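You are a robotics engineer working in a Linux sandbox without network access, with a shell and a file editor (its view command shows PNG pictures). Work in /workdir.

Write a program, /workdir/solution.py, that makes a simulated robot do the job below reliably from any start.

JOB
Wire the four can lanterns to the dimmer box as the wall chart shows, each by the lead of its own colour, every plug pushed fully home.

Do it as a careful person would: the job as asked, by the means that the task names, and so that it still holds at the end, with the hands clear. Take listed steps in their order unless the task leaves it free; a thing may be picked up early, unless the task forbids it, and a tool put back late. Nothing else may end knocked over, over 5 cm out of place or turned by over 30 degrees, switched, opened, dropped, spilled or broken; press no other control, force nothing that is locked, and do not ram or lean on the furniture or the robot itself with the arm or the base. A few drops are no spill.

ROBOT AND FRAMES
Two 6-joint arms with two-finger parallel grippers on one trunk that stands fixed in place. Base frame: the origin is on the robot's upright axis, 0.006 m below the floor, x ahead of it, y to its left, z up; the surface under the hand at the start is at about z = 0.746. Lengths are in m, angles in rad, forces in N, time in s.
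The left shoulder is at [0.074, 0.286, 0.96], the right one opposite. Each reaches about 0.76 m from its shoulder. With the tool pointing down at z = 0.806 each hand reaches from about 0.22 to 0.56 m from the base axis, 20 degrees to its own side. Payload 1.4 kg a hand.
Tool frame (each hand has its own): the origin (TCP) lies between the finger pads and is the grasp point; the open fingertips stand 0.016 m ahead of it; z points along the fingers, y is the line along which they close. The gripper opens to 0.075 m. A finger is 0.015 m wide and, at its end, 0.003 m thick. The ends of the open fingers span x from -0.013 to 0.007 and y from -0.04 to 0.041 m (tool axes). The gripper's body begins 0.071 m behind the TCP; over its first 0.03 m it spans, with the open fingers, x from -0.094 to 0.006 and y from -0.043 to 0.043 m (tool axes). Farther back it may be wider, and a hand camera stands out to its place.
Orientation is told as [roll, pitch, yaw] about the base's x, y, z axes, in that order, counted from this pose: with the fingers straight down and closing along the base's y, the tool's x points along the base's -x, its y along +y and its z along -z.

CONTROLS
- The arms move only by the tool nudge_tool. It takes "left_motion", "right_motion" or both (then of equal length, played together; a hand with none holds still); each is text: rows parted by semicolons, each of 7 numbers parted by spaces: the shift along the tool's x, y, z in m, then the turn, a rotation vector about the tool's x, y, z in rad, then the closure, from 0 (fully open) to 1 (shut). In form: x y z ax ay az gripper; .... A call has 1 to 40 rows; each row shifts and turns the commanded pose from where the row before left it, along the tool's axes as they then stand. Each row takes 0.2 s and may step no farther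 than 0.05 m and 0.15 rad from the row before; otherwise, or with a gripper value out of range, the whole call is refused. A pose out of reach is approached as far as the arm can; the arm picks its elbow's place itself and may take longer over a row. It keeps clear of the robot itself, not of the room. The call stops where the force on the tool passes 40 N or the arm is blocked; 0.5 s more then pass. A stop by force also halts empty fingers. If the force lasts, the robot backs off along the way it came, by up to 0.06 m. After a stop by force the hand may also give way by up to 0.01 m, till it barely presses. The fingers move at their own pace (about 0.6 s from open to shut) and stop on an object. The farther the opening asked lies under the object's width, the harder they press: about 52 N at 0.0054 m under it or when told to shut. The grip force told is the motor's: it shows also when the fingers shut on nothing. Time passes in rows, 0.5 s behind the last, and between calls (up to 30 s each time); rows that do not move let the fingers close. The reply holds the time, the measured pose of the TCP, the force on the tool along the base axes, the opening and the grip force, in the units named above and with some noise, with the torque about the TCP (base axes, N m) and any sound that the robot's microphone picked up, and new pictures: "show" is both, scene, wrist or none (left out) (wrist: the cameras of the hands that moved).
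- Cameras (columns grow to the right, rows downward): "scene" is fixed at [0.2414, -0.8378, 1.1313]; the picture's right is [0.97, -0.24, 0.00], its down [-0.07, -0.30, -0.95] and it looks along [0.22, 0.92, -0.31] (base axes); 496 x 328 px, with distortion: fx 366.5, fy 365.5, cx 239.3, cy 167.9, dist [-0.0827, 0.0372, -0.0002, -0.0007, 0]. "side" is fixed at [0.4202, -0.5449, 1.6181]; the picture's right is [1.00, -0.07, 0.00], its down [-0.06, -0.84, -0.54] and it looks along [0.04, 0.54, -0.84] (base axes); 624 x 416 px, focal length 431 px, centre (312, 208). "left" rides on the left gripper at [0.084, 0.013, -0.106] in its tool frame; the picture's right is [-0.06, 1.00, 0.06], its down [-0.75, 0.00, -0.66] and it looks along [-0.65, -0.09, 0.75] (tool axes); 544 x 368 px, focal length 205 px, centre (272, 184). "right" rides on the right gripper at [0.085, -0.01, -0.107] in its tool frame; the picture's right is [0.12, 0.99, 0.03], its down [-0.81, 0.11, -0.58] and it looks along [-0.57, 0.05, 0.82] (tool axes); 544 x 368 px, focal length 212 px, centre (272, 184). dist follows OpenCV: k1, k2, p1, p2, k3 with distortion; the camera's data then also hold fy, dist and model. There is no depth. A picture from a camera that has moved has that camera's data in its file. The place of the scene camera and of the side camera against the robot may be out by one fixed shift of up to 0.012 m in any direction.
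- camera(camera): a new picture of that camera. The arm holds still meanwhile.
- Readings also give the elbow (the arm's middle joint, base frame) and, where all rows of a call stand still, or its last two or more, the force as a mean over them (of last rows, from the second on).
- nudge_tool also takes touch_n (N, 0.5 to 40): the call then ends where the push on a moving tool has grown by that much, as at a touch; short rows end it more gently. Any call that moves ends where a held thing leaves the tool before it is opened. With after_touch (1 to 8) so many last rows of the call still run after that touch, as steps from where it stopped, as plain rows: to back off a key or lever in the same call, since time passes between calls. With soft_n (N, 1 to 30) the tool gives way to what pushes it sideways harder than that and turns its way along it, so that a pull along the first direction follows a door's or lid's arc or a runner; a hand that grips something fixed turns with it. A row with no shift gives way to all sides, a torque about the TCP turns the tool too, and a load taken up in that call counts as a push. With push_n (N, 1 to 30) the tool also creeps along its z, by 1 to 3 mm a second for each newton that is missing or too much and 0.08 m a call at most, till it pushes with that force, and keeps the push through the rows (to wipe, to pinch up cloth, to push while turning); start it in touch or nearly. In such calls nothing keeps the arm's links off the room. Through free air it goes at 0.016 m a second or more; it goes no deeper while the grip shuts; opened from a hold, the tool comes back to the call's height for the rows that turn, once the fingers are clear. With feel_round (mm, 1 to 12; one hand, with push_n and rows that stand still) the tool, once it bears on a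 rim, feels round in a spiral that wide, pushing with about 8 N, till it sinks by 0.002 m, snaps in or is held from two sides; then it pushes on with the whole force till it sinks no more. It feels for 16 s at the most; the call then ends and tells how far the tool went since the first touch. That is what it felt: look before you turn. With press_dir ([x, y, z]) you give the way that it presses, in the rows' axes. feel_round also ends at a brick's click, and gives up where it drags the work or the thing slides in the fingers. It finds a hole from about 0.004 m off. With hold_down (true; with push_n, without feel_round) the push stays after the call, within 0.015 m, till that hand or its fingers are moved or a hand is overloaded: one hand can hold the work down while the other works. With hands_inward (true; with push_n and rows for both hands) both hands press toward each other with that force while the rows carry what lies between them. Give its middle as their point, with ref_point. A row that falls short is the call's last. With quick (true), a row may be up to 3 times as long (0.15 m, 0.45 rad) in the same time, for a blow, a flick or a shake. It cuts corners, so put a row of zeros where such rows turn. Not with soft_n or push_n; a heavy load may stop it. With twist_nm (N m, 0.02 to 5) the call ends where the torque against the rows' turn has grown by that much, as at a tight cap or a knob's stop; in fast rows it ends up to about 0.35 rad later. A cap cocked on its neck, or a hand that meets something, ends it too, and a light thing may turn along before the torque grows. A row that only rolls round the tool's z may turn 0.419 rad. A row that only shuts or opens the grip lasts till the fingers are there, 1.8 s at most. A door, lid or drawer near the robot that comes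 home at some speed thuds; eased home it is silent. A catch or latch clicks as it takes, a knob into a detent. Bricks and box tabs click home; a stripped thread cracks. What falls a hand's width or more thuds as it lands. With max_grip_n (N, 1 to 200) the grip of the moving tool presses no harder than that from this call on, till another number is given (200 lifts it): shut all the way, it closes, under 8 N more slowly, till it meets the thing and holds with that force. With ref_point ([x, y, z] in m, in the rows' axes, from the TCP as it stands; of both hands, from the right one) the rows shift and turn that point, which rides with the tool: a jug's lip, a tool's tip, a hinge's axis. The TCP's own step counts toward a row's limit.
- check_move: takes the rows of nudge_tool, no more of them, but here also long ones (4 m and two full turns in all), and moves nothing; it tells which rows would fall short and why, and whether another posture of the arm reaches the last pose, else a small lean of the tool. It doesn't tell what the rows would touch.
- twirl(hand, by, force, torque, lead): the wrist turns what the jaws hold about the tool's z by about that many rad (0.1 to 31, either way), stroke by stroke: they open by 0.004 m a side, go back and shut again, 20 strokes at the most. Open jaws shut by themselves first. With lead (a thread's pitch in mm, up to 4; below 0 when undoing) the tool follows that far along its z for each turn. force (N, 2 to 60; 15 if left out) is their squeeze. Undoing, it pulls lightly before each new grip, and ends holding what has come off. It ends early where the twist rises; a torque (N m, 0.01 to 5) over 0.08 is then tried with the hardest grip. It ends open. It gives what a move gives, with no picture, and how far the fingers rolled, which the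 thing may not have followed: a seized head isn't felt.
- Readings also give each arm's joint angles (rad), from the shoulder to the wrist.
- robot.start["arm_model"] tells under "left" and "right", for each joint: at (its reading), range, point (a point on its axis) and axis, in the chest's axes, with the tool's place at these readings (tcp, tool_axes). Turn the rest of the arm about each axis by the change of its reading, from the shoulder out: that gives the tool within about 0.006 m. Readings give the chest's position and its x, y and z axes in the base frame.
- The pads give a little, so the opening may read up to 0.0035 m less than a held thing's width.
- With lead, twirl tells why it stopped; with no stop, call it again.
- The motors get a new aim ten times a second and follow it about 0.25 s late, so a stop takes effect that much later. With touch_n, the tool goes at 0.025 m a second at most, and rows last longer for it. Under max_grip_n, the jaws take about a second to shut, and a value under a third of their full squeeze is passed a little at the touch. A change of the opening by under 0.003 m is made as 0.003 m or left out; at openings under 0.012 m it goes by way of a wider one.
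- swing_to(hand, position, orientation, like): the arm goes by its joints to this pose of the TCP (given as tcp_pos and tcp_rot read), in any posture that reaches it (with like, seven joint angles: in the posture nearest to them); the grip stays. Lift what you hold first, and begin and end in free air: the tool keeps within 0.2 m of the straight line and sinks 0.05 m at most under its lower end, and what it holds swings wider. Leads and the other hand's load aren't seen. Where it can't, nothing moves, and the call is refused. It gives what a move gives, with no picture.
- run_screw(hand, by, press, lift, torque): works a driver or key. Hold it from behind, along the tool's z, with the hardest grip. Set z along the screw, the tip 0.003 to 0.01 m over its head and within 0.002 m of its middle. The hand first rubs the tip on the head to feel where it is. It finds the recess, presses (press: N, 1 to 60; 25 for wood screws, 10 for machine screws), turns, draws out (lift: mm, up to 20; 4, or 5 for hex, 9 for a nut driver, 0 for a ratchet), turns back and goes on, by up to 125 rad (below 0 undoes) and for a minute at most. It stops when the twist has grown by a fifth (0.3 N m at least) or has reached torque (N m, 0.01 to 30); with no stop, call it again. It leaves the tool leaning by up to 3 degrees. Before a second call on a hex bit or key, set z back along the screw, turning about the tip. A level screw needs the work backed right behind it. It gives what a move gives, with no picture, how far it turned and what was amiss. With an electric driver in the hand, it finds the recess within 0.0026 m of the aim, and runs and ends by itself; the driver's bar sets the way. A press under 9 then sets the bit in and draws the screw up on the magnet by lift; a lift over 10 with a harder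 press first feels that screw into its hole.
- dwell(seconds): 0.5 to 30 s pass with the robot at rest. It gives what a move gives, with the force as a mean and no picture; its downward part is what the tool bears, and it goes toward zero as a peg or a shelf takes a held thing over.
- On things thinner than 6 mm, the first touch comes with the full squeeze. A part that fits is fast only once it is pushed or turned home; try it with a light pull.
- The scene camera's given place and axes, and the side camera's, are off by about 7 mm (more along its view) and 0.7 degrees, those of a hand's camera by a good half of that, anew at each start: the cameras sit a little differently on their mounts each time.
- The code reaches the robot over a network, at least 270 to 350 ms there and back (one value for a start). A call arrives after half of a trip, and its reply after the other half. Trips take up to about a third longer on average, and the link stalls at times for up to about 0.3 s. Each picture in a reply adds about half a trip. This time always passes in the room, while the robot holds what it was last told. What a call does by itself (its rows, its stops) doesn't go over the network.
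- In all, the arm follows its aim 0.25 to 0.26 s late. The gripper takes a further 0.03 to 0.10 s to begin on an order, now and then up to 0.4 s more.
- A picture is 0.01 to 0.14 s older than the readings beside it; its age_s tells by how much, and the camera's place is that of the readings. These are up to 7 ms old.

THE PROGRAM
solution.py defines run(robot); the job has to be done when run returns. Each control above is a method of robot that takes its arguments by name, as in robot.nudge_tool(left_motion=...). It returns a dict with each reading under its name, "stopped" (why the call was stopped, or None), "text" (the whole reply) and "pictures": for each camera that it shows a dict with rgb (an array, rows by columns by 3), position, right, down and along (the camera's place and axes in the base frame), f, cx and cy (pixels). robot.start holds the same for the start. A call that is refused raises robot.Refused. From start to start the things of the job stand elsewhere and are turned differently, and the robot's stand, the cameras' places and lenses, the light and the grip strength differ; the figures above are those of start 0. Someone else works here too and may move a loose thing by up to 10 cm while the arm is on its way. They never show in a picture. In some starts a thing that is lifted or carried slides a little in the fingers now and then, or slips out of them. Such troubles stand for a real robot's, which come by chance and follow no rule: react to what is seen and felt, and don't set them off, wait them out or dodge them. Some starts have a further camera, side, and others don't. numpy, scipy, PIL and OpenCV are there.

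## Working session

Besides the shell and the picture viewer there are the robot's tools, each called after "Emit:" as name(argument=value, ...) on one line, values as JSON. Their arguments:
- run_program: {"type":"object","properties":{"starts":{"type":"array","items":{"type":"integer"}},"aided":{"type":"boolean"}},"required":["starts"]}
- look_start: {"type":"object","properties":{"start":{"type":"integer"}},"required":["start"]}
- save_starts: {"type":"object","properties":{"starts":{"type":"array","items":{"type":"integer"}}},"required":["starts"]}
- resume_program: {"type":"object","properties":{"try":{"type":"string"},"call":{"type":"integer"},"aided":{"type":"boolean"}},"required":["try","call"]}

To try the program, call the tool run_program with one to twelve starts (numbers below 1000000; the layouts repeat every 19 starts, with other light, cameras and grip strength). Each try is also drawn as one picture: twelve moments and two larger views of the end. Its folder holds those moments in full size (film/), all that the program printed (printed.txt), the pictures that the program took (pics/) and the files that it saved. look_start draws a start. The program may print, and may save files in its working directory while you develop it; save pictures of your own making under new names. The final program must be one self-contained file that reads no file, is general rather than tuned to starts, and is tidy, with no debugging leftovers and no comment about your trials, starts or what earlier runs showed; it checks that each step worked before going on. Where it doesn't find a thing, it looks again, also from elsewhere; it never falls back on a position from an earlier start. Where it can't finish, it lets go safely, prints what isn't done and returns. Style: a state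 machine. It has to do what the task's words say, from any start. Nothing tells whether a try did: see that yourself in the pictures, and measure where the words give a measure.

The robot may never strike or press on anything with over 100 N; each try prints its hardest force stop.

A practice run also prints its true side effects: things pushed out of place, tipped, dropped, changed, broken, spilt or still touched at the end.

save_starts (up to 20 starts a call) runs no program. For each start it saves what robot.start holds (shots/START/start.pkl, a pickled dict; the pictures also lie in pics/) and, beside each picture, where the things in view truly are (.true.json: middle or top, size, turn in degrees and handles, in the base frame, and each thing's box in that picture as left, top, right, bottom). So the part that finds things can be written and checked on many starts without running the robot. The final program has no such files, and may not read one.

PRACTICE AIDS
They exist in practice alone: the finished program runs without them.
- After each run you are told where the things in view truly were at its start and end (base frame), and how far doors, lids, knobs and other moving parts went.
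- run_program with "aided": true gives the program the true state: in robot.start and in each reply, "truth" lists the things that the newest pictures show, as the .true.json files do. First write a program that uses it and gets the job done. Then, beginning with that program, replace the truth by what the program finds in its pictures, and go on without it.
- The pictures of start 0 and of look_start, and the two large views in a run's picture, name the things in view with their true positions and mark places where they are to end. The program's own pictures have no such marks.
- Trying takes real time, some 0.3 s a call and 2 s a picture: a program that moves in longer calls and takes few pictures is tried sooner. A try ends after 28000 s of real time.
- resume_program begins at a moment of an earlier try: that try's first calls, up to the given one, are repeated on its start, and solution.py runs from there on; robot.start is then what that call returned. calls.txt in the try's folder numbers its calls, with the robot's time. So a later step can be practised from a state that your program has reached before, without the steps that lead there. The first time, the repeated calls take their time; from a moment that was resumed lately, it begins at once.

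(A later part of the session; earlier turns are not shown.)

```bash
cd /workdir && cat src/p4_scene.py src/p5_arm.py
```

```text
# ---------------------------------------------------------------- the scene, as the pictures tell it


class Plan:
    """A grid over the table top, seen from above."""

    LOW, HIGH = np.array([0.1, -0.62]), np.array([0.78, 0.62])

    def __init__(self, cell):
        self.cell = cell
        self.spots = np.moveaxis(np.mgrid[self.LOW[0]:self.HIGH[0]:cell, self.LOW[1]:self.HIGH[1]:cell, 0:1], 0, -1)[:, :, 0]

    def read(self, grid, points):
        return sample(grid, ((points[..., :2] - self.LOW) / self.cell)[..., ::-1])

    def blend(self, views, images, hiddens, height):
        """The images laid on a level plane, each counting the more the nearer and steeper it looks."""
        spots, total, weights = (self.spots + height * Z).astype(np.float32), 0, 1e-6
        for view, image, hidden in zip(views, images, hiddens):
            pixels = view.project(spots)
            weight = sample(~hidden, pixels) * (0.1 * max(view.eye[2] - height, 0) / length(spots - view.eye) ** 3) ** 1.5
            total, weights = total + sample(image, pixels) * weight[..., None], weights + weight[..., None]
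        return total / weights


Socket = namedtuple("Socket", "colour on_box")
SOCKETS = [Socket(colour, on_box) for colour in COLOURS for on_box in (False, True)]


class Scene:
    """Where everything is, and how each arm's readings differ from the truth."""

    def __init__(self, table):
        self.table, self.scale, self.chart, self.seated = table, 1.0, {}, set()
        self.offsets = {hand: np.zeros(6) for hand in HANDS}
        self.skews = {hand: np.zeros(3) for hand in HANDS}
        self.mounts, self.lanterns, self.box, self.plugs = {}, {}, None, []
        self.plan, self.leads = Plan(0.001), {}

    @property
    def standing(self):
        return [*self.lanterns.values(), *([self.box] if self.box else [])]

    @property
    def pending(self):
        return [socket for socket in SOCKETS if socket not in self.seated]

    def holder(self, socket):
        return self.box if socket.on_box else self.lanterns[socket.colour]

    def socket_pose(self, socket):
        return self.holder(socket).socket(self.chart[socket.colour])

    def plug_in(self, socket):
        """The plug as it sits in this socket when it is home."""
        return Plug(socket.colour, self.socket_pose(socket) @ shift((Plug.PIN - Plug.TIP) * self.scale * X), self.scale)

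    def set_camera(self, view):
        view.mount = spin(self.skews[view.hand], 0.014 * Z) @ self.mounts[view.hand]
        view.tool, view.pivots, view.axes = chain(view.hand, view.joints + self.offsets[view.hand] + view.play)
        view.pose = view.tool @ view.mount
        return view

    def hidden(self, view, thing=None):
        """The pixels in which the thing, or else the table, is covered by the hand or by what stands."""
        far = length((thing.place - view.eye)[:2]) if thing and not isinstance(thing, Plug) else np.inf
        nearer = [other for other in self.standing if other.colour != getattr(thing, "colour", None) or far == np.inf]
        hulls = [hull for other in nearer if length((other.place - view.eye)[:2]) < far for hull in other.hulls()]
        return view.robot_mask() | widen(view.cover(hulls), 1)

    def adjust(self, sightings, calibrate=False, play=0.004, rounds=4):
        """Fits the things, and if asked the arms, the table and the scale too, to the sightings."""
        views, things = [list(dict.fromkeys(part)) for part in zip(*[(s.view, s.thing) for s in sightings])]
        blocks, size = {}, 0
        for key, count in [(key, 6) for key in views + things] + [(hand, 9) for hand in HANDS] + [("room", 2)]:
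            blocks[key], size = slice(size, size + count), size + count
        free = size if calibrate else size - 20
        for _ in range(rounds):
            rows, errors = [], []

            def expect(key, error, noise):
                rows.append(np.zeros((len(error), size)))
                rows[-1][:, blocks[key]] = np.diag(1 / np.broadcast_to(noise, len(error)))
                errors.append(np.divide(error, noise))

            for s in sightings:
                world, error = apply(s.thing.frame, s.points), s.errors()
                depth, across = s.view.depth(world)[:, None], s.normals @ s.view.pose[:3, :2].T
                aside = (across * (world - s.view.eye)).sum(1, keepdims=True)
                pull = s.view.focal / depth * (across - aside / depth * s.view.pose[:3, 2])
                joints = -np.einsum("ijk,ik->ij", np.cross(s.view.axes, world[:, None] - s.view.pivots), pull)
                skew = -np.cross(world - apply(s.view.tool, 0.014 * Z), pull) @ s.view.tool[:3, :3]
                row = np.zeros((len(error), size))
                row[:, blocks[s.thing]] = np.hstack([pull, np.cross(world - s.thing.place, pull)])
                row[:, blocks[s.view]] = joints
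                row[:, blocks[s.view.hand]] = np.hstack([joints, skew])
                row[:, -1] = (pull * (world - s.thing.place)).sum(1)
                weight = 1 / np.hypot(s.noise, error / 2)
                rows.append(row * weight[:, None])
                errors.append(error * weight)
            for thing in things:
                expect(thing, *thing.doubt(self.table))
                rows[-1][2, -2] = -1 / thing.GIVE[0]
            for view in views:
                expect(view, -view.play, play)
            for hand in HANDS:
                expect(hand, -np.r_[self.offsets[hand], self.skews[hand]], np.repeat([0.015, 0.035, 0.006], 3))
            expect("room", [0, 1 - self.scale], [0.01, 0.03])

            step = np.zeros(size)
            matrix = np.vstack(rows)[:, :free]
            step[:free] = np.linalg.solve(matrix.T @ matrix, matrix.T @ np.concatenate(errors))
            self.table, self.scale = self.table + step[-2], self.scale + step[-1]
            for hand in HANDS:
                self.offsets[hand] += step[blocks[hand]][:6]
                self.skews[hand] += step[blocks[hand]][6:]
            for thing in things:
                move = step[blocks[thing]]
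                thing.pose, thing.scale = shift(move[:3]) @ spin(move[3:], thing.place) @ thing.pose, self.scale
            for view in views:
                view.play += step[blocks[view]]
                self.set_camera(view)

    def refine(self, views, things, reaches, **options):
        """Looks for the things' edges and marks ever more narrowly, fits them, and tells what was seen."""
        for reach in reaches:
            sightings = [s for view in views for thing in things
                         for s in thing.sightings(view, reach, self.hidden(view, thing))]
            if not sightings:
                break
            self.adjust(sightings, **options)
        return sightings

    def spot_lantern(self, colour, views):
        """Puts the lantern where the most views show a can of its colour, and gives these sightings."""
        middle = np.mean(Lantern.PAINT) * Z
        spots = [(view, place - 0.024 * unit((view.eye - place) * (1, 1, 0)), pixel, area) for view in views
                 for place, pixel, area in view.blobs(view.masks[colour], self.table + middle[2], 0.012)
                 if 0.0016 < area < 0.01 and (Plan.LOW < place[:2]).all() and (place[:2] < Plan.HIGH).all()]
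        if not spots:
            return []
        groups = [[other for other in spots if length(other[1] - spot[1]) < 0.07] for spot in spots]
        group = max(groups, key=lambda some: sum(spot[3] for spot in some))
        place = np.average([spot[1] for spot in group], 0, [spot[3] ** 3 for spot in group]) - middle
        lantern = self.lanterns[colour] = Lantern(colour, shift(place), self.scale)
        return [Sighting.of_points(view, lantern, [middle + 0.024 * unit((view.eye - place) * (1, 1, 0))], [pixel], 2.5)
                for view, _, pixel, _ in group]

    def face_lantern(self, lantern, views):
        """Turns the lantern's model till its base's edges and its socket's ring agree with the views."""
        headings = np.radians(np.arange(-180, 180, 2.0))
        frames = level(lantern.place, headings) @ np.diag([self.scale] * 3 + [1])
        points, normals = block_edges(np.array([0.04, 0.04, 0.0285]))
        edges = apply(frames, points + 0.0315 * Z)
        alongs = np.cross(normals[:, 0], normals[:, 1]) @ frames[:, :3, :3].transpose(0, 2, 1)
        circle = np.array([(0, np.cos(a), np.sin(a)) for a in np.arange(12) * np.pi / 6])
        rings = apply(frames, Lantern.RING.middle + np.vstack([circle * r for r in (0.002, 0.009, 0.0165)]))
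        ring_score, edge_score, edge_count = 0.02 * np.cos(headings), np.zeros(180), np.full(180, 10.0)
        for view in views:
            clear = ~(self.hidden(view, lantern) | widen(view.coloured, 2) | view.cover(lantern.hulls()[1:]))
            light = np.log(view.grey + 10)
            pixels = view.project(rings)
            hole, ring, face = sample(light, pixels).reshape(-1, 3, 12).transpose(1, 0, 2)
            contrast = np.minimum(np.percentile(ring - face, 30, axis=1), 2 * (ring - hole).mean(1))
            facing = -(unit(view.eye - rings[:, 0]) * frames[:, :3, 0]).sum(1)
            ring_score += (sample(clear, pixels).mean(1) > 0.85) * (facing - 0.25).clip(0) * (contrast - 0.08).clip(-0.08)
            pixels = view.project(edges)
            across = unit(view.project(edges + alongs * 0.001) - pixels)[..., ::-1] * (1.5, -1.5)
            eyes = apply(np.linalg.inv(frames), view.eye)[:, None] - points - 0.0315 * Z
            seen = (np.einsum("jkl,ijl->ijk", normals, eyes).max(2) > 0) & (sample(clear, pixels) > 0.9) & view.inside(pixels)
            edge_score += (seen * abs(sample(light, pixels + across) - sample(light, pixels - across)).clip(0, 0.3)).sum(1)
            edge_count += seen.sum(1)
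        edge_score /= edge_count
        lantern.pose = level(lantern.place, headings[np.argmax(ring_score + edge_score / (edge_score.max() + 1e-6))])

    def spot_box(self, views):
        """Finds the box by the row of digits on its top."""
        plan = Plan(0.002)
        ink = [1 - view.grey / (ndimage.grey_closing(view.grey, 9) + 1) for view in views]
        hiddens = [view.robot_mask() | widen(view.coloured, 3) for view in views]
        picture = plan.blend(views, [np.dstack([one, one]) for one in ink], hiddens, self.table + Box.HEIGHT * self.scale)
        picture = picture[..., 0].astype(np.float32)
        spots, best = (plan.spots[:81, :81] - plan.spots[40, 40]) / self.scale, 0.5
        shade = np.prod([digit_print(n, ((2.5 - n) * Box.PITCH - spots[..., 1]) / 0.0238, spots[..., 0] / 0.0238)
                         for n in STROKES], 0)
        strip = (abs(spots[..., 0]) < 0.02) & (abs(spots[..., 1]) < 0.075)
        print_ = ndimage.gaussian_filter(1 - shade, 0.8)
        print_ = unit(((print_ - print_[strip].mean()) * strip).ravel()).reshape(strip.shape)
        for heading in np.radians(np.arange(-180, 180, 3)):
            pixels = (apply(turn("z", -heading), spots * self.scale) / plan.cell + 40)[..., 1::-1]
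            turned, flat = sample(print_, pixels), sample(strip, pixels)
            match, mean, power = (cv2.filter2D(image, -1, kernel) for image, kernel in
                                  ((picture, turned), (picture, flat), (picture ** 2, flat)))
            likeness = match / np.sqrt((power - mean ** 2 / flat.sum()).clip(0) + 0.5)
            if likeness.max() > best:
                best, place = likeness.max(), plan.spots.reshape(-1, 3)[likeness.argmax()] + self.table * Z
                self.box = Box("box", level(place, heading) @ shift(0.0289 * self.scale * X), self.scale)

    def spot_plugs(self, views):
        """Maps the leads and finds the plugs that lie on the table."""
        images = [np.dstack([view.masks[colour] for colour in COLOURS]) for view in views]
        coloured = [one.hulls()[-1] for one in (*self.lanterns.values(), *map(self.plug_in, self.seated))]
        hiddens = [self.hidden(view) | widen(view.cover(coloured), 4) for view in views]
        maps = self.plan.blend(views, images, hiddens, self.table + 0.005)
        inner = [(x, y, 0) for x in np.linspace(-0.01, 0.01, 5) for y in (-0.0035, 0, 0.0035)]
        outer = [(x, y, 0) for x in np.linspace(-0.022, 0.014, 7) for y in (-0.011, 0.011)]
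        tail = np.outer(np.linspace(-0.018, -0.03, 5), X)
        tries = level(np.array(list(itertools.product(*[np.arange(-3, 4) * 0.0015] * 2, [0])))[:, None],
                      np.radians(np.arange(0, 360, 6))).reshape(-1, 4, 4)
        self.plugs = []
        for colour, grid in zip(COLOURS, np.moveaxis(maps, 2, 0)):
            self.leads[colour] = grid = np.ascontiguousarray(grid, np.float32)
            mass, found = cv2.GaussianBlur(grid, (0, 0), 6), []
            for place in self.plan.spots[(mass > 0.42) & (mass == ndimage.maximum_filter(mass, 25))]:
                poses = shift(place + (self.table + Plug.REST) * Z) @ tries
                body, beside, behind, ahead = (self.plan.read(grid, apply(poses, part)).mean(1)
                                               for part in (inner, outer, tail, -tail))
                scores = body - 0.6 * beside + 0.3 * (behind - ahead)
                found.append((scores.max(), Plug(colour, poses[scores.argmax()], self.scale)))
            found.sort(key=lambda one: -one[0])
            loose = sum(socket.colour == colour for socket in self.pending)
            self.plugs += [plug for score, plug in found[:loose] if score > 0.7]

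    def survey(self, views):
        """Calibrates the arms and finds everything from scratch. Tells whether all that stands was found."""
        for view in views:
            self.set_camera(view)
        for _ in range(2):
            sightings = [self.spot_lantern(colour, views) for colour in COLOURS]
            if not all(sightings):
                return False
            self.adjust(sum(sightings, []), calibrate=True, rounds=8)
        self.refine(views, self.lanterns.values(), (0.012, 0.006), calibrate=True)
        self.spot_box(views)
        if not self.box:
            return False
        for lantern in self.lanterns.values():
            self.face_lantern(lantern, views)
        self.refine(views, self.standing, (0.006,), calibrate=True)
        self.spot_plugs(views)
        self.refine(views, self.standing + self.plugs, (0.006, 0.004), calibrate=True)
        return True

    def update(self, views):
        """Follows what stands on the table in new views. Gives the things that had to be found anew."""
        for thing in self.standing:
            thing.known = thing.pose
        moved = self.misplaced(views)
        for view in views if moved else ():
            view.play[:] = 0
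            self.set_camera(view)
        for thing in moved:
            thing.pose = thing.known
            if thing is self.box:
                self.spot_box(views)
            elif self.spot_lantern(thing.colour, views):
                lantern = self.lanterns[thing.colour]
                lantern.pose = level(lantern.place, thing.heading)
                self.refine(views, [lantern], (0.012, 0.006))
                self.face_lantern(lantern, views)
        self.sure = not (moved and self.misplaced(views))
        return moved

    def misplaced(self, views):
        sightings = self.refine(views, self.standing, (0.01, 0.004))
        counts = {thing: agreement(sightings, thing) for thing in self.standing}
        return [thing for thing, (seen, sought) in counts.items() if sought >= 6 and seen < 0.45 * sought]

    def held_plug(self, view, colour, expected):
        """The held plug's pose in the tool's axes, by its outline's top and bottom; None if it is not there."""
        frame = view.tool @ expected
        eye = apply(np.linalg.inv(frame), view.eye)
        heights = np.arange(-0.03, 0.03, 0.0002)
        rises, pitches = np.mgrid[-0.008:0.008:0.0002, -0.4:0.4:0.01]
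        poses = shift(rises[..., None] * Z) @ turn("y", pitches)
        corners = apply(poses, list(itertools.product((-1, 1), [0], (-1, 1))) * Plug.HALF * self.scale) - eye
        outline = eye[2] - eye[0] * corners[..., 2] / corners[..., 0]
        score = -0.4 * np.log1p((pitches / 0.05) ** 2) - 0.2 * np.log1p((rises / 0.002) ** 2)
        can = view.cover(self.lanterns[colour].hulls()[1:])
        for side, edge, half, share in ((1, outline.max(-1), 0.003, 50), (-1, outline.min(-1), 0.005, 75)):
            columns = np.linspace(-half, half, 11) + side * Plug.HALF[0] * eye[1] / abs(eye[0])
            pixels = view.project(apply(frame, heights[:, None, None] * Z + columns[:, None] * Y))
            light = np.log(sample(view.image, pixels) + 12)
            tinge = np.tanh(sample(view.tinge(colour), pixels).clip(0) / 0.15)
            sharp = length(np.roll(light, 2, 0) - np.roll(light, -2, 0))
            ending = np.roll(tinge, 9 * side, 0) - np.roll(tinge, -9 * side, 0)
            evidence = sharp / (ndimage.maximum_filter(sharp, (13, 1)) + 0.06) * (0.8 + 1.2 * ending) * (1 - sample(can, pixels))
            score += np.interp(edge, heights, np.percentile(evidence, share, axis=1))
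        held = expected @ poses.reshape(-1, 4, 4)[score.argmax()]
        back = apply(view.tool @ held, list(itertools.product([-0.012], (-0.003, 0, 0.003), (-0.003, 0, 0.003))))
        return held if sample(view.masks[colour], view.project(back)).mean() > 0.4 else None

    def socket_seen(self, view, socket, before):
        """The shift of a socket's mouth from where its holder's model has it; the one before if it is covered."""
        holder, pose = self.holder(socket), self.socket_pose(socket)
        mark = holder.marks(self.chart[socket.colour])[0]
        pixel, likeness = view.find_mark(mark, holder.frame, 0.003, self.hidden(view, holder) | widen(view.coloured, 1))
        if likeness < 0.72:
            return before
        ray = view.rays(pixel)
        return view.eye + ray * ((place_of(pose) - view.eye) @ pose[:3, 0]) / (ray @ pose[:3, 0]) - place_of(pose)
# ---------------------------------------------------------------- the arms

STIFFNESS = np.array([80, 80, 80, 13, 10, 10.0])  # N m a rad
FRICTION = np.array([9, 17, 16, 17, 15, 12]) / 1000  # by how much each joint trails its aim
LEVERS = np.array([0.5, 0.4, 0.4, 0.25, 0.25, 0.25])  # about how far the hand moves for a rad of each joint
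WIDEST = 0.075


def between(start, goal, stride):
    """Evenly spaced joint angles from after the start up to the goal."""
    return np.linspace(start, goal, 2 + int(length((goal - start) * LEVERS) / stride))[1:]


def yielding(hand, q, force, point):
    """By how much the aim must lie beyond the joints for a point in the tool's axes to press with a force."""
    return jacobian(hand, q, apply(forward(hand, q), point))[..., :3] @ force / STIFFNESS


class Arm:
    """Drives one arm by its true joint angles, allowing for its soft joints and their friction."""

    def __init__(self, robot, hand, scene):
        self.robot, self.hand, self.scene = robot, hand, scene
        self.closure, self.squeeze, self.weight, self.snapped = 0.0, 200, 0.0, False
        self.take(robot.start)
        self.aim, self.friction = self.readings, FRICTION

    def take(self, reply):
        pose = shift(reply[f"{self.hand}_tcp_pos"])
        pose[:3, :3] = Rotation.from_euler("xyz", reply[f"{self.hand}_tcp_rot"]).as_matrix()
        self.readings = inverse(self.hand, pose @ FINGERS_DOWN)
        self.opening = reply[f"{self.hand}_width"]
        self.force = np.array(reply[f"{self.hand}_wrist_force"])
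        self.snapped |= "snap" in str(reply.get("heard"))

    @property
    def q(self):
        return self.readings + self.scene.offsets[self.hand]

    @property
    def tool(self):
        return forward(self.hand, self.q)

    def reset_aim(self):
        """Gives the arm an absolute aim, so that the rows after it start from a known pose."""
        pose = forward(self.hand, self.readings)
        angles = Rotation.from_matrix((pose @ FINGERS_DOWN)[:3, :3]).as_euler("xyz")
        try:
            reply = self.robot.swing_to(hand=self.hand, position=place_of(pose).tolist(), orientation=angles.tolist())
        except self.robot.Refused:
            return
        self.aim = self.readings
        self.take(reply)

    def drive(self, aims):
        """Leads the aim through these true joint angles, a row for each, and lets the arm come to rest."""
        path = [self.aim]
        for aim in np.asarray(aims) - self.scene.offsets[self.hand]:
            step = np.linalg.inv(forward(self.hand, path[-1])) @ forward(self.hand, aim)
            rows = 1 + int(max(length(place_of(step)) / 0.046, length(rotation_of(step)) / 0.14))
            path.extend(np.linspace(path[-1], aim, rows + 1)[1:])
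        poses = forward(self.hand, np.array(path + path[-1:]))
        steps = np.linalg.inv(poses[:-1]) @ poses[1:]
        rows = [" ".join(f"{value:.6f}" for value in (*place_of(step), *rotation_of(step), self.closure)) for step in steps]
        self.aim = path[-1]
        for first in range(0, len(rows), 40):
            motion = {f"{self.hand}_motion": ";".join(rows[first:first + 40])}
            reply = self.robot.nudge_tool(**motion, show="none", max_grip_n=self.squeeze)
            self.take(reply)
            if reply["stopped"] or "out of reach" in reply["text"]:
                self.aim = self.readings
                raise Setback(f"the {self.hand} arm stopped: {reply['stopped'] or 'it could not go that far'}")

    def lag(self):
        """By how much the joints trail their aim, apart from what the load takes."""
        return self.aim - self.readings - yielding(self.hand, self.q, self.weight * Z, np.zeros(3))

    def follow(self, waypoints, stride=0.04, free=True):
        """Moves through the waypoints, slowing at the end. A move through free air measures the friction."""
        points = [self.q, *waypoints]
        path = np.vstack([self.q] + [between(a, b, stride) for a, b in itertools.pairwise(points)])
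        if length((path[-1] - path[-2]) * LEVERS) > 0.008:
            path = np.vstack([path[:-1], path[-1] + np.outer((0.3, 0), path[-2] - path[-1])])
        aims, lag = [], self.lag().clip(-1.2 * self.friction, 1.2 * self.friction)
        for before, q in itertools.pairwise(path):
            turning = abs(q - before) > 0.002 / len(path)
            lag = np.where(turning, np.sign(q - before) * self.friction, lag)
            aims.append(q + lag + yielding(self.hand, q, self.weight * Z, np.zeros(3)))
        self.drive(aims)
        slid = free & turning & (abs(self.q - points[0]) > 0.008)
        self.friction = np.where(slid, (self.lag() * np.sign(lag)).clip(0.4 * FRICTION, 1.7 * FRICTION), self.friction)

    def solve(self, pose):
        q = inverse(self.hand, pose)
        if slack_of(q - self.scene.offsets[self.hand]).min() < 0.01:
            raise Setback(f"the {self.hand} arm does not reach that far")
        return q

    def move(self, pose, stride=0.015, free=True):
        self.follow([self.solve(pose)], stride, free)

    def trim(self, point, target, ways):
        """Brings a point in the tool's axes to a target along two ways, by the wrist, whose play counts least."""
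        for _ in range(3):
            error = ways @ (target - apply(self.tool, point))
            if length(error) < 0.0007:
                break
            slopes = ways @ jacobian(self.hand, self.q, target)[3:5, :3].T
            step = np.linalg.solve(slopes.T @ slopes + 0.0004 * np.eye(2), slopes.T @ error)
            self.follow([self.q + np.r_[0, 0, 0, step.clip(-0.025, 0.025), 0]])

    def set_fingers(self, opening, squeeze=200):
        self.closure, self.squeeze = 1 - opening / WIDEST, squeeze
        self.drive([self.aim + self.scene.offsets[self.hand]])
```

```bash
cd /workdir && cat src/p6_planner.py src/p7_machine.py dev/log.py
```

```text
# ---------------------------------------------------------------- planning

PLUG_LEANS = (0.78, 0.7, 0.86)  # leans at which the gripper clears the cans and the camera clears the table
ROLLS = np.array([0, 0.25, -0.25, 0.5, -0.5, 0.75, -0.75])
APPROACH = ((-0.03, 0.048), (-0.02, 0.02), (-0.015, 0), (-0.007, 0))  # the pin's tip ahead of and above the socket's mouth
TWIST = 0.15
HOVER = 0.055
RELEASE = 0.022


@dataclass
class Errand:
    """Taking a thing with a grip, the tool's pose in the thing's axes, and bringing it to a goal or a socket."""
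    hand: str
    thing: Thing
    grip: np.ndarray
    opening: float
    cost: float
    goal: np.ndarray = None
    socket: Socket = None
    roll: float = 0.0


def plug_grip(lean, heading=0.0, back=0.002):
    return tool_pose(-back * X, heading, lean) @ shift(-0.012 * Z)


def plug_before(socket, scale, ahead, above=0.0, roll=0.0):
    """The pose of a plug whose tip is so far ahead of and above a socket's mouth."""
    return shift(above * Z) @ socket @ turn("x", roll) @ shift((ahead - Plug.TIP * scale) * X)


def crowding(room, wanted):
    """A cost that grows as the room shrinks below what is wanted."""
    return np.clip(1 - room / wanted, 0, None) ** 2


class Planner:
    """Chooses what to do next and finds ways for the arms that touch nothing."""

    def __init__(self, scene):
        self.scene, self.failures = scene, Counter()

    def obstacles(self, without=None):
        things = self.scene.standing + self.scene.plugs + [self.scene.plug_in(one) for one in self.scene.seated]
        return [thing for thing in things if thing is not without]

    def slack(self, hand, q):
        return slack_of(q - self.scene.offsets[hand])

    def room(self, hand, q, opening, things, load=None, floor=-0.02):
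        """How far the arm and its load keep from the things, a floor, the trunk and the other arm's rest."""
        room = np.full(q.shape[:-1], -1.0)
        reached = self.slack(hand, q) > 0.035
        if reached.any():
            *hulls, forearm = arm_hulls(hand, q[reached], opening, self.scene.mounts[hand])
            if load is not None:
                hulls.append(apply(forward(hand, q[reached]), load))
            points = np.concatenate(hulls, 1)
            x, y, z = np.moveaxis(points, -1, 0)
            gaps = [corner_distance(x - 0.14, z - 1.0), SIDE[hand] * y + 0.29, z - self.scene.table - floor]
            points = np.concatenate([points, forearm], 1)
            low, high = points.min((0, 1)) - 0.14, points.max((0, 1)) + 0.14
            gaps += [one.distance(points) for one in things if ((low < one.place) & (one.place < high))[:2].all()]
            room[reached] = np.min([gap.min(1) for gap in gaps], 0)
        return room

    def route(self, hand, start, goal, opening, things, load=None):
        """Waypoints to the goal: up or back from the start, across, and down or forward to the goal."""
        wanted = 0.016

        def rooms(a, b):
            return self.room(hand, np.vstack([a, between(a, b, 0.015)]), opening, things, load, floor=0.025)

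        def ways_out(q):
            pose, here = forward(hand, q), self.room(hand, q[None], opening, things, load)[0]
            backs = [0 * X] + [far * way for far in (0.04, 0.1, 0.17) for way in (unit(np.cross(Z, pose[:3, 1])), -X)]
            shifts = [back + up * Z for back in backs for up in (0, 0.025, 0.06, 0.11, 0.16, 0.22)]
            ends = inverse(hand, shift(shifts) @ pose)
            ends = ends[self.room(hand, ends, opening, things, load, floor=0.025) > wanted]
            return [end for end in ends if self.room(hand, between(q, end, 0.01), opening, things, load).min()
                    > min(here - 0.001, 0.008)]

        def cost(waypoints):
            path = np.array([start, *waypoints, goal])
            height = place_of(forward(hand, path))[:, 2].max()
            return length(np.diff(path, axis=0) * LEVERS).sum() + (load is not None) * 2 * height

        places = np.array(list(itertools.product((0.32, 0.42), np.arange(-0.3, 0.31, 0.15), (0.08, 0.24))))
        headings = np.arctan2(places[:, 1] - 0.3 * SIDE[hand], places[:, 0])
        vias = inverse(hand, tool_pose(places + self.scene.table * Z, headings, 0.6))
        vias = vias[self.room(hand, vias, opening, things, load) > wanted]
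        outs, ins, clear = ways_out(start), ways_out(goal), {}
        routes = [*itertools.product(outs, ins), *itertools.product(outs[::3], vias, ins[::3])]
        for waypoints in sorted(routes, key=cost):
            legs = {a.tobytes() + b.tobytes(): (a, b) for a, b in itertools.pairwise(waypoints)}
            for key, leg in legs.items():
                if key not in clear and all(clear.get(other, True) for other in legs):
                    clear[key] = rooms(*leg).min() > wanted - 0.002
            if all(clear.get(key) for key in legs):
                return [*waypoints, goal]
        raise Setback(f"there is no free way for the {hand} arm")

    def tangle(self, colour, poses, opening):
        """How much of other leads lies where the fingers close."""
        swept = apply(poses, [(x, y, 0) for x in np.arange(-0.012, 0.0121, 0.002)
                              for y in np.arange(-opening / 2 - 0.003, opening / 2 + 0.004, 0.002)])
        others = sum(grid for other, grid in self.scene.leads.items() if other != colour)
        return np.sort(self.scene.plan.read(others, swept), -1)[..., -8:].mean(-1)

    def grasps(self, plug, grips):
        """The ways in which a hand can take a plug from the table with one of these grips."""
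        found = []
        for hand, opening in itertools.product(HANDS, (0.032, 0.021)):
            q = inverse(hand, shift(np.outer((0, 0.025, HOVER), Z))[:, None] @ plug.pose @ grips)
            room = self.room(hand, q, opening, self.obstacles(plug), floor=-0.012).min(0)
            cost = (crowding(room, 0.008) + crowding(self.slack(hand, q).min(0), 0.2) * 0.3 + 0.1 * (opening < 0.03)
                    + 3 * self.tangle(plug.colour, plug.pose, opening) + self.failures[plug.colour, hand])
            found += [Errand(hand, plug, grips[i], opening, cost[i] + 0.03 * i) for i in np.flatnonzero(room > 0.002)]
        return found

    def entries(self, socket, hand, grip):
        """For each roll, the room and the joints' slack with which this grip brings a plug home."""
        scene, pose = self.scene, self.scene.socket_pose(socket)
        stops = [(*stop, 0) for stop in APPROACH] + [(Plug.PIN, 0, TWIST), (Plug.PIN, 0, -TWIST), (-0.01, 0.03, 0)]
        q = inverse(hand, np.array([plug_before(pose, scene.scale, ahead, above, ROLLS + twist) @ grip
                                    for ahead, above, twist in stops]))
        pushing = q[-3:-1] + yielding(hand, q[-3:-1], 14 * pose[:3, 0] - 6 * Z, apply(np.linalg.inv(grip), Plug.TIP * X))
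        room = self.room(hand, q, RELEASE, self.obstacles()).min(0)
        return np.where(self.slack(hand, pushing).min(0) > 0.02, room, -1), self.slack(hand, q).min(0)

    def entry(self, socket, hand, grip):
        """The cost of bringing a plug home with this grip, and the best roll for it."""
        room, slack = self.entries(socket, hand, grip)
        cost = np.where(room > 0.003, crowding(room, 0.012) + 0.5 * crowding(slack, 0.4) + 0.6 * ROLLS ** 2, np.inf)
        return cost.min() + self.failures[socket, hand], ROLLS[cost.argmin()]

    def pluggings(self, plug):
        """The errands that take this plug straight to one of its sockets."""
        grips, errands, entries = plug_grip(np.array(PLUG_LEANS)), [], {}
        for errand, socket in itertools.product(self.grasps(plug, grips), self.scene.pending):
            if socket.colour == plug.colour:
                key = socket, errand.hand, errand.grip.tobytes()
                cost, roll = entries[key] = entries.get(key) or self.entry(socket, errand.hand, errand.grip)
                cost += errand.cost + length(plug.place - place_of(self.scene.socket_pose(socket)))
                errands += [replace(errand, cost=cost, socket=socket, roll=roll)] * int(np.isfinite(cost))
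        return errands

    def span(self, colour):
        return length(np.subtract(*[place_of(self.scene.socket_pose(Socket(colour, end))) for end in (False, True)]))

    def crossed(self, errand):
        """Whether the lead's other plug would lie better for this socket."""
        other = Socket(errand.socket.colour, not errand.socket.on_box)
        across = place_of(self.scene.socket_pose(other) - self.scene.socket_pose(errand.socket))
        return any((plug.place - errand.thing.place) @ across < 0 for plug in self.scene.plugs if plug.colour == other.colour)

    def staging(self, plug):
        """The errand that lays a plug where a hand can take it for one of its sockets."""
        scene, grip = self.scene, plug_grip(PLUG_LEANS[0])
        places = list(itertools.product(np.arange(0.26, 0.5, 0.04), np.arange(-0.36, 0.37, 0.04), [scene.table + Plug.REST]))
        goals = level(np.array(places)[:, None], np.radians(np.arange(-90, 91, 22.5))).reshape(-1, 4, 4)
        ends = [one.place for one in self.obstacles(plug) if isinstance(one, Plug) and one.colour == plug.colour]
        outward = place_of(goals) - (ends[0] if ends else apply(plug.pose, -0.2 * X))
        costs = (length(place_of(goals) - plug.place) + 0.1 * abs(wrap(heading_of(goals) - plug.heading))
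                 + 10 * (length(outward) - 0.36).clip(0) + 0.2 * (1 - (unit(outward) * goals[:, :3, 0]).sum(1))
                 + 3 * self.tangle(plug.colour, goals, 0.06))
        onward = np.full(len(goals), np.inf)
        for hand in HANDS:
            entry = min(self.entry(socket, hand, grip)[0] for socket in scene.pending if socket.colour == plug.colour)
            q = inverse(hand, goals @ grip)
            room = self.room(hand, q, 0.032, self.obstacles(plug), floor=-1)
            cost = entry + crowding(room, 0.04) + crowding(self.slack(hand, q), 0.6)
            onward = np.minimum(onward, np.where(room > 0.008, cost, np.inf))
        best = np.argsort(costs + onward)[:np.isfinite(onward).sum()][:400]
        goals, costs, errands = goals[best], (costs + onward)[best], []
        grips = plug_grip(np.array([0.5, 0.2, 0.78, -0.1])[:, None], np.array([0, np.pi])).reshape(-1, 4, 4)
        for errand in self.grasps(plug, grips) if len(best) else ():
            q = inverse(errand.hand, shift(np.outer((0, HOVER), Z))[:, None] @ goals @ errand.grip)
            free = self.room(errand.hand, q, 0.032, self.obstacles(plug), floor=-1).min(0) > 0.01
            if free.any():
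                errands.append(replace(errand, cost=errand.cost + costs[free.argmax()], goal=goals[free.argmax()]))
        return min(errands, key=lambda one: one.cost, default=None)

    def next_errand(self):
        begun = {socket.colour for socket in self.scene.seated}
        errands = [replace(errand, cost=errand.cost + 1.5 * self.crossed(errand))
                   for plug in self.scene.plugs for errand in self.pluggings(plug)]
        if min((errand.cost for errand in errands), default=np.inf) > 1.5:
            errands += [replace(errand, cost=errand.cost + 1.2) for errand in map(self.staging, self.scene.plugs) if errand]
        return min(errands, default=None,
                   key=lambda one: one.cost + 2 * self.span(one.thing.colour) - 0.4 * (one.thing.colour in begun))
# ---------------------------------------------------------------- the state machine

# Where the right hand looks from (place, heading, lean); the left hand mirrors them.
REST = ((0.31, -0.41, 1.01), 0.15, 0.1)
OVERVIEWS = (((0.28, -0.17, 0.98), 0, 0), REST)
MORE_VIEWS = (((0.45, -0.36, 1.04), 0, 0.3), ((0.45, -0.14, 1.04), 0.1, 0.35), ((0.42, -0.16, 1.0), 0, 0.85))
LOW_VIEWS = (((0.35, -0.13, 0.9), 0.1, 0.6), ((0.33, -0.45, 0.92), 0.5, 0.45))
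CHART_VIEWS = (((0.45, -0.1, 1.11), 0.1, 1.3), ((0.47, -0.25, 1.15), 0.2, 1.25), ((0.48, 0, 1.16), 0.2, 1.3))

PUSHES = ((7, 2), (10, 4), (13, 6), (16, 9), (19, 12), (22, 15), (25, 18))  # forward and downward


class State(Enum):
    SURVEY = auto()
    READ_CHART = auto()
    LOOK = auto()
    CHOOSE = auto()
    PICK = auto()
    LAY = auto()
    LINE_UP = auto()
    PUSH_HOME = auto()
    LET_GO = auto()
    RECOVER = auto()
    FINISH = auto()


class Wiring:
    """The job. Each state is the method of its name, which checks its step and gives the next state."""

    def __init__(self, robot):
        self.robot, self.scene = robot, Scene(table=0.741)
        self.planner = Planner(self.scene)
        self.arms = {hand: Arm(robot, hand, self.scene) for hand in HANDS}
        self.errand = self.held = self.mouth = None
        self.setbacks = self.errands = 0

    def run(self):
        state = State.SURVEY
        while state:
            try:
                state = getattr(self, state.name.lower())()
            except Setback as setback:
                print(f"{state.name}: {setback}")
                self.setbacks += 1
                state = State.RECOVER

    # -- moving and looking

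    @property
    def arm(self):
        return self.arms[self.errand.hand]

    def view(self, arm):
        other = next(one for one in self.arms.values() if one is not arm)
        hulls = arm_hulls(other.hand, other.q, other.opening, self.scene.mounts[other.hand])
        picture = self.robot.camera(camera=arm.hand)["pictures"][arm.hand]
        return self.scene.set_camera(View(picture, arm.hand, arm.readings, arm.opening, hulls))

    def travel(self, arm, pose, opening=None):
        """Brings the hand to a pose by a free way, setting the empty fingers as it arrives."""
        holding = self.held is not None and arm is self.arm
        load = apply(self.held, [Plug.TIP * X, -Plug.TAIL * X]) if holding else None
        things = self.planner.obstacles(self.errand.thing if holding else None)
        arm.follow(self.planner.route(arm.hand, arm.q, arm.solve(pose), arm.opening, things, load), 0.025 if holding else 0.04)

    def viewpoint(self, hand, spot):
        (x, y, z), heading, lean = spot
        return tool_pose((x, -SIDE[hand] * y, z), -SIDE[hand] * heading, lean)

    def tour(self, spots):
        """Each hand in turn takes a picture from each spot and goes back to rest."""
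        views = []
        for arm in sorted(self.arms.values(), key=lambda one: SIDE[one.hand] * place_of(one.tool)[1]):
            for spot in spots:
                self.travel(arm, self.viewpoint(arm.hand, spot))
                views.append(self.view(arm))
            self.rest(arm)
        return views

    def rest(self, arm):
        pose = self.viewpoint(arm.hand, REST)
        if length(place_of(pose - arm.tool)) > 0.03:
            self.travel(arm, pose)

    # -- the states

    def survey(self):
        scene = self.scene
        for hand, arm in self.arms.items():
            first = View(self.robot.start["pictures"][hand], hand, arm.readings, arm.opening, [])
            scene.mounts[hand] = first.mount
            arm.reset_aim()
            self.rest(arm)
            second = View(self.robot.camera(camera=hand)["pictures"][hand], hand, arm.readings, arm.opening, [])
            scene.mounts[hand] = true_mount([first, second])
            arm.set_fingers(0)
        views = self.tour(MORE_VIEWS + LOW_VIEWS[:1] + OVERVIEWS + LOW_VIEWS[1:])
        if not scene.survey(views):
            raise Setback("the lanterns and the box were not all found")
        return State.READ_CHART

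    def read_chart(self):
        votes = np.zeros((4, 4))
        for spot in CHART_VIEWS:
            votes += sum(chart_votes(view, self.scene.table) for view in self.tour([spot]))
            (second, _), (first, order) = sorted((votes[range(4), order].sum(), order)
                                                 for order in itertools.permutations(range(4)))[-2:]
            print(votes.round(2).tolist())
            if first > second + 0.3:
                self.scene.chart = {colour: place + 1 for colour, place in zip(COLOURS, order)}
                print("The chart shows", self.scene.chart)
                return State.CHOOSE
        raise Setback("the chart could not be read")

    def look(self):
        scene, views = self.scene, []
        for spots in (OVERVIEWS, MORE_VIEWS):
            views += self.tour(spots)
            moved = scene.update(views)
            scene.spot_plugs(views)
            if not moved and len(scene.plugs) == len(scene.pending):
                break
        scene.refine(views, scene.plugs, (0.005, 0.003))
        for arm in self.arms.values():
            arm.reset_aim()
        return State.CHOOSE

    def choose(self):
        self.errand = self.planner.next_errand()
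        self.errands += 1
        if not self.errand or self.errands > 30:
            return State.FINISH
        return State.PICK

    def pick(self):
        scene, arm, errand, plug = self.scene, self.arm, self.errand, self.errand.thing
        arm.set_fingers(errand.opening)
        self.planner.failures[plug.colour, arm.hand] += 0.5
        self.travel(arm, shift(HOVER * Z) @ plug.pose @ errand.grip)
        view, plug.known = self.view(arm), plug.pose
        if scene.update([view]):
            raise Setback("something has been moved")
        seen, sought = agreement(scene.refine([view], [plug], (0.008, 0.004, 0.002)), plug)
        if seen < max(6, 0.4 * sought):
            raise Setback(f"the {plug.colour} plug is not where it was")
        lying = arm.tool @ np.linalg.inv(view.tool) @ plug.pose
        lying = level(place_of(lying), heading_of(lying))
        arm.move(shift(0.016 * Z) @ lying @ errand.grip, 0.02)
        arm.move(shift(-0.004 * Z) @ lying @ errand.grip, 0.01, free=False)
        arm.set_fingers(0)
        off = errand.grip @ np.linalg.inv(arm.tool) @ lying
        self.held = np.linalg.inv(errand.grip) @ shift(place_of(off) * X) @ turn("y", rotation_of(off)[1])
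        arm.move(shift(HOVER * Z) @ lying @ errand.grip, 0.02)
        self.check_hold(self.view(arm))
        self.planner.failures[plug.colour, arm.hand] -= 0.5
        return State.LINE_UP if errand.socket else State.LAY

    def check_hold(self, view):
        held = self.scene.held_plug(view, self.errand.thing.colour, self.held)
        if held is None or not 0.008 < self.arm.opening < 0.014:
            raise Setback(f"the {self.errand.thing.colour} plug is not held well")
        self.held = held

    def lay(self):
        arm, pose = self.arm, self.errand.goal @ self.errand.grip
        self.travel(arm, shift(HOVER * Z) @ pose)
        arm.move(shift(-0.003 * Z) @ pose, free=False)
        return State.LET_GO

    def plug_at(self, ahead, above=0.0, twist=0.0):
        """The tool's pose that brings the held plug's tip so far ahead of and above the socket's mouth."""
        return plug_before(self.mouth, self.scene.scale, ahead, above, self.errand.roll + twist) @ np.linalg.inv(self.held)

    @property
    def tip(self):
        return apply(self.held, Plug.TIP * self.scene.scale * X)

    def depth(self):
        return apply(np.linalg.inv(self.mouth) @ self.arm.tool, self.tip)[0]

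    def line_up(self):
        scene, arm, socket = self.scene, self.arm, self.errand.socket
        self.planner.failures[socket, arm.hand] += 0.4
        self.mouth = scene.socket_pose(socket)
        self.travel(arm, self.plug_at(*APPROACH[0]))
        off = np.zeros(3)
        for stops in (APPROACH[1:2], APPROACH[2:], ()):
            view = self.view(arm)
            if scene.update([view]):
                raise Setback("something has been moved")
            self.check_hold(view)
            off = scene.socket_seen(view, socket, off)
            self.mouth = arm.tool @ np.linalg.inv(view.tool) @ shift(off) @ scene.socket_pose(socket)
            print("    mouth", off * 1000, place_of(self.mouth) * 1000, np.degrees(heading_of(self.mouth)).round(1), "tip", apply(np.linalg.inv(self.mouth) @ arm.tool, self.tip) * 1000)
            for stop in stops:
                arm.move(self.plug_at(*stop))
        arm.trim(self.tip, place_of(self.mouth), self.mouth[:3, 1:3].T)
        return State.PUSH_HOME

    def push_home(self):
        arm = self.arm
        print("    tip", apply(np.linalg.inv(self.mouth) @ arm.tool, self.tip) * 1000)
        arm.snapped = False
        arm.move(self.plug_at(0.008), 0.008, free=False)
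        print("    tip", apply(np.linalg.inv(self.mouth) @ arm.tool, self.tip) * 1000)
        touch = depth = self.depth()
        for onward, downward in PUSHES:
            force = onward * self.mouth[:3, 0] - downward * Z
            twists = TWIST * np.array([0, 1, 1, -1, -1, 1, 1, -1, -1, 0.5, 0])
            q = arm.solve(self.plug_at(depth + 0.002, 0, twists))
            aims = q + yielding(arm.hand, q, force, self.tip)
            was_home = arm.snapped
            arm.drive([*between(arm.aim + self.scene.offsets[arm.hand], aims[0], 0.015), *aims[1:]])
            gain, depth = self.depth() - depth, self.depth()
            print(f"   push {onward} touch {touch*1000:.1f} in {(depth-touch)*1000:.1f} tip {apply(np.linalg.inv(self.mouth) @ arm.tool, self.tip) * 1000} snap {arm.snapped} F {(arm.force @ self.mouth[:3,:3]).round(1)}")
            if was_home or depth - touch > 0.012:
                break
        q = arm.q
        arm.drive(between(arm.aim + self.scene.offsets[arm.hand], q, 0.015))
        if arm.snapped:
            self.scene.seated.add(self.errand.socket)
            return State.LET_GO
        arm.move(self.plug_at(-0.025))
        raise Setback("the plug did not go home")

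    def let_go(self):
        arm = self.arm
        arm.set_fingers(RELEASE)
        self.held = None
        arm.move(shift(0.02 * Z) @ arm.tool @ shift(-0.015 * Z))
        return State.LOOK

    def recover(self):
        if self.setbacks > 2:
            return State.FINISH
        if self.held is not None:
            if self.arm.opening > 0.002:
                self.errand.goal = self.errand.thing.pose
                return State.LAY
            self.held = None
        return State.LOOK

    def finish(self):
        print("pending", self.scene.pending)


def run(robot):
    Wiring(robot).run()
# ---- dev logging tail
import os,sys,time,pickle,traceback,copy
os.environ['OMP_NUM_THREADS']='1'; cv2.setNumThreads(1)
np.set_printoptions(precision=1,suppress=True,linewidth=200)
class Spy:
    def __init__(s,r): s.r=r; s.start=r.start; s.Refused=r.Refused; s.n=0; s.t=0; s.truth=r.start.get('truth')
    def __getattr__(s,name):
        def call(**k):
            s.n+=1; r=getattr(s.r,name)(**k); s.t=r.get('time_s',s.t)
            if name=='camera': s.truth=r.get('truth')
            for l in r['text'].split('\n'):
                if l.startswith(('heard','stop')) or 'out of reach' in l: print('   !',s.n,l[:250])
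            return r
        return call
MOVES=[]
def hook(cls,name,after=None,before=None):
    f=getattr(cls,name)
    def g(self,*a,**k):
        b=before(self,*a,**k) if before else None
        r=f(self,*a,**k)
        if after: after(self,r,b,*a,**k)
        return r
    setattr(cls,name,g)
def desc(t): return f'{t.colour} {type(t).__name__} {t.place[:2]*1000} {np.degrees(t.heading):.0f}'
def snapshot(W):
    S=copy.copy(W.scene); S.plan=None; S.leads={c:cv2.imencode('.png',np.uint8(g.clip(0,1)*255))[1] for c,g in S.leads.items()}
    D={k:v for k,v in W.__dict__.items() if k not in('robot','scene','planner','arms','views')}
    D.update(scene=S,planner={k:v for k,v in W.planner.__dict__.items() if k!='scene'},arms={h:{k:v for k,v in a.__dict__.items() if k not in('robot','scene')} for h,a in W.arms.items()})
    return D
def state_in(name):
    def before(W):
        print(f'[{W.robot.n}] t{W.robot.t:.0f} r{time.time()-T0:.0f} {name}')
        if name in('choose','look','finish','line_up'): pickle.dump(snapshot(W),open(f'snap_{W.robot.n}.pkl','wb'))
    return before
def chosen(W,r,b):
    e=W.errand
    if e: print('   ',e.hand,desc(e.thing),'->',tuple(e.socket) if e.socket else (place_of(e.goal)[:2]*1000,round(np.degrees(heading_of(e.goal)))),f'cost {e.cost:.2f} lean {np.arccos(-e.grip[2,2]):.2f} hd {np.degrees(np.arctan2(-e.grip[0,1],e.grip[1,1])):.0f} roll {e.roll} open {e.opening}')
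def install():
    import types
    m=types.ModuleType('sol'); m.__dict__.update(globals()); sys.modules['sol']=m
    for v in list(globals().values()):
        if isinstance(v,type) and v.__module__==__name__: v.__module__='sol'
    for st in State: hook(Wiring,st.name.lower(),before=state_in(st.name.lower()))
    hook(Wiring,'choose',after=chosen)
    hook(Arm,'drive',before=lambda a,*_,**k:(a.readings,a.aim),after=lambda a,r,b,aims,**k:MOVES.append((a.hand,a.robot.n,b[0],b[1],a.readings,a.aim,len(aims),a.force)))
    def held(W,r,b,view):
        D=W.errand.grip@W.held; print(f'    held [{W.robot.n}]',place_of(D)*1000,np.degrees(rotation_of(D)),'w',W.arm.opening)
    hook(Wiring,'check_hold',after=held)
    def upd(S,r,b,views):
        o=[f'{t.colour} {(t.place-place_of(p))*1000} {np.degrees(wrap(t.heading-heading_of(p))):.0f}' for t,p in zip(S.standing,b) if length(t.place-place_of(p))>.004 or abs(wrap(t.heading-heading_of(p)))>.05]
        if o or r: print('    update',o,[t.colour for t in r])
    hook(Scene,'update',before=lambda S,v:[t.pose for t in S.standing],after=upd)
def restore(W,f):
    D=pickle.load(open(f,'rb')); S=D.pop('scene'); S.plan=Plan(0.001); S.leads={c:cv2.imdecode(g,0).astype(np.float32)/255 for c,g in S.leads.items()}
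    W.scene.__dict__.update(S.__dict__); W.planner.__dict__.update(D.pop('planner'))
    for h,a in D.pop('arms').items(): W.arms[h].__dict__.update(a)
    W.__dict__.update(D); W.robot.n=int(f.split('_')[-1][:-4])
def body(W): W.run()
def run(robot):
    global T0; T0=time.time(); install()
    o=sys.stdout; sys.stdout=open('out.txt','w',buffering=1)
    try: W=Wiring(Spy(robot)); body(W)
    except Exception: traceback.print_exc(file=sys.stdout)
    finally: pickle.dump(MOVES,open('moves.pkl','wb')); sys.stdout=o
    print('seated',len(W.scene.seated),'errands',W.errands,'setbacks',W.setbacks)
```

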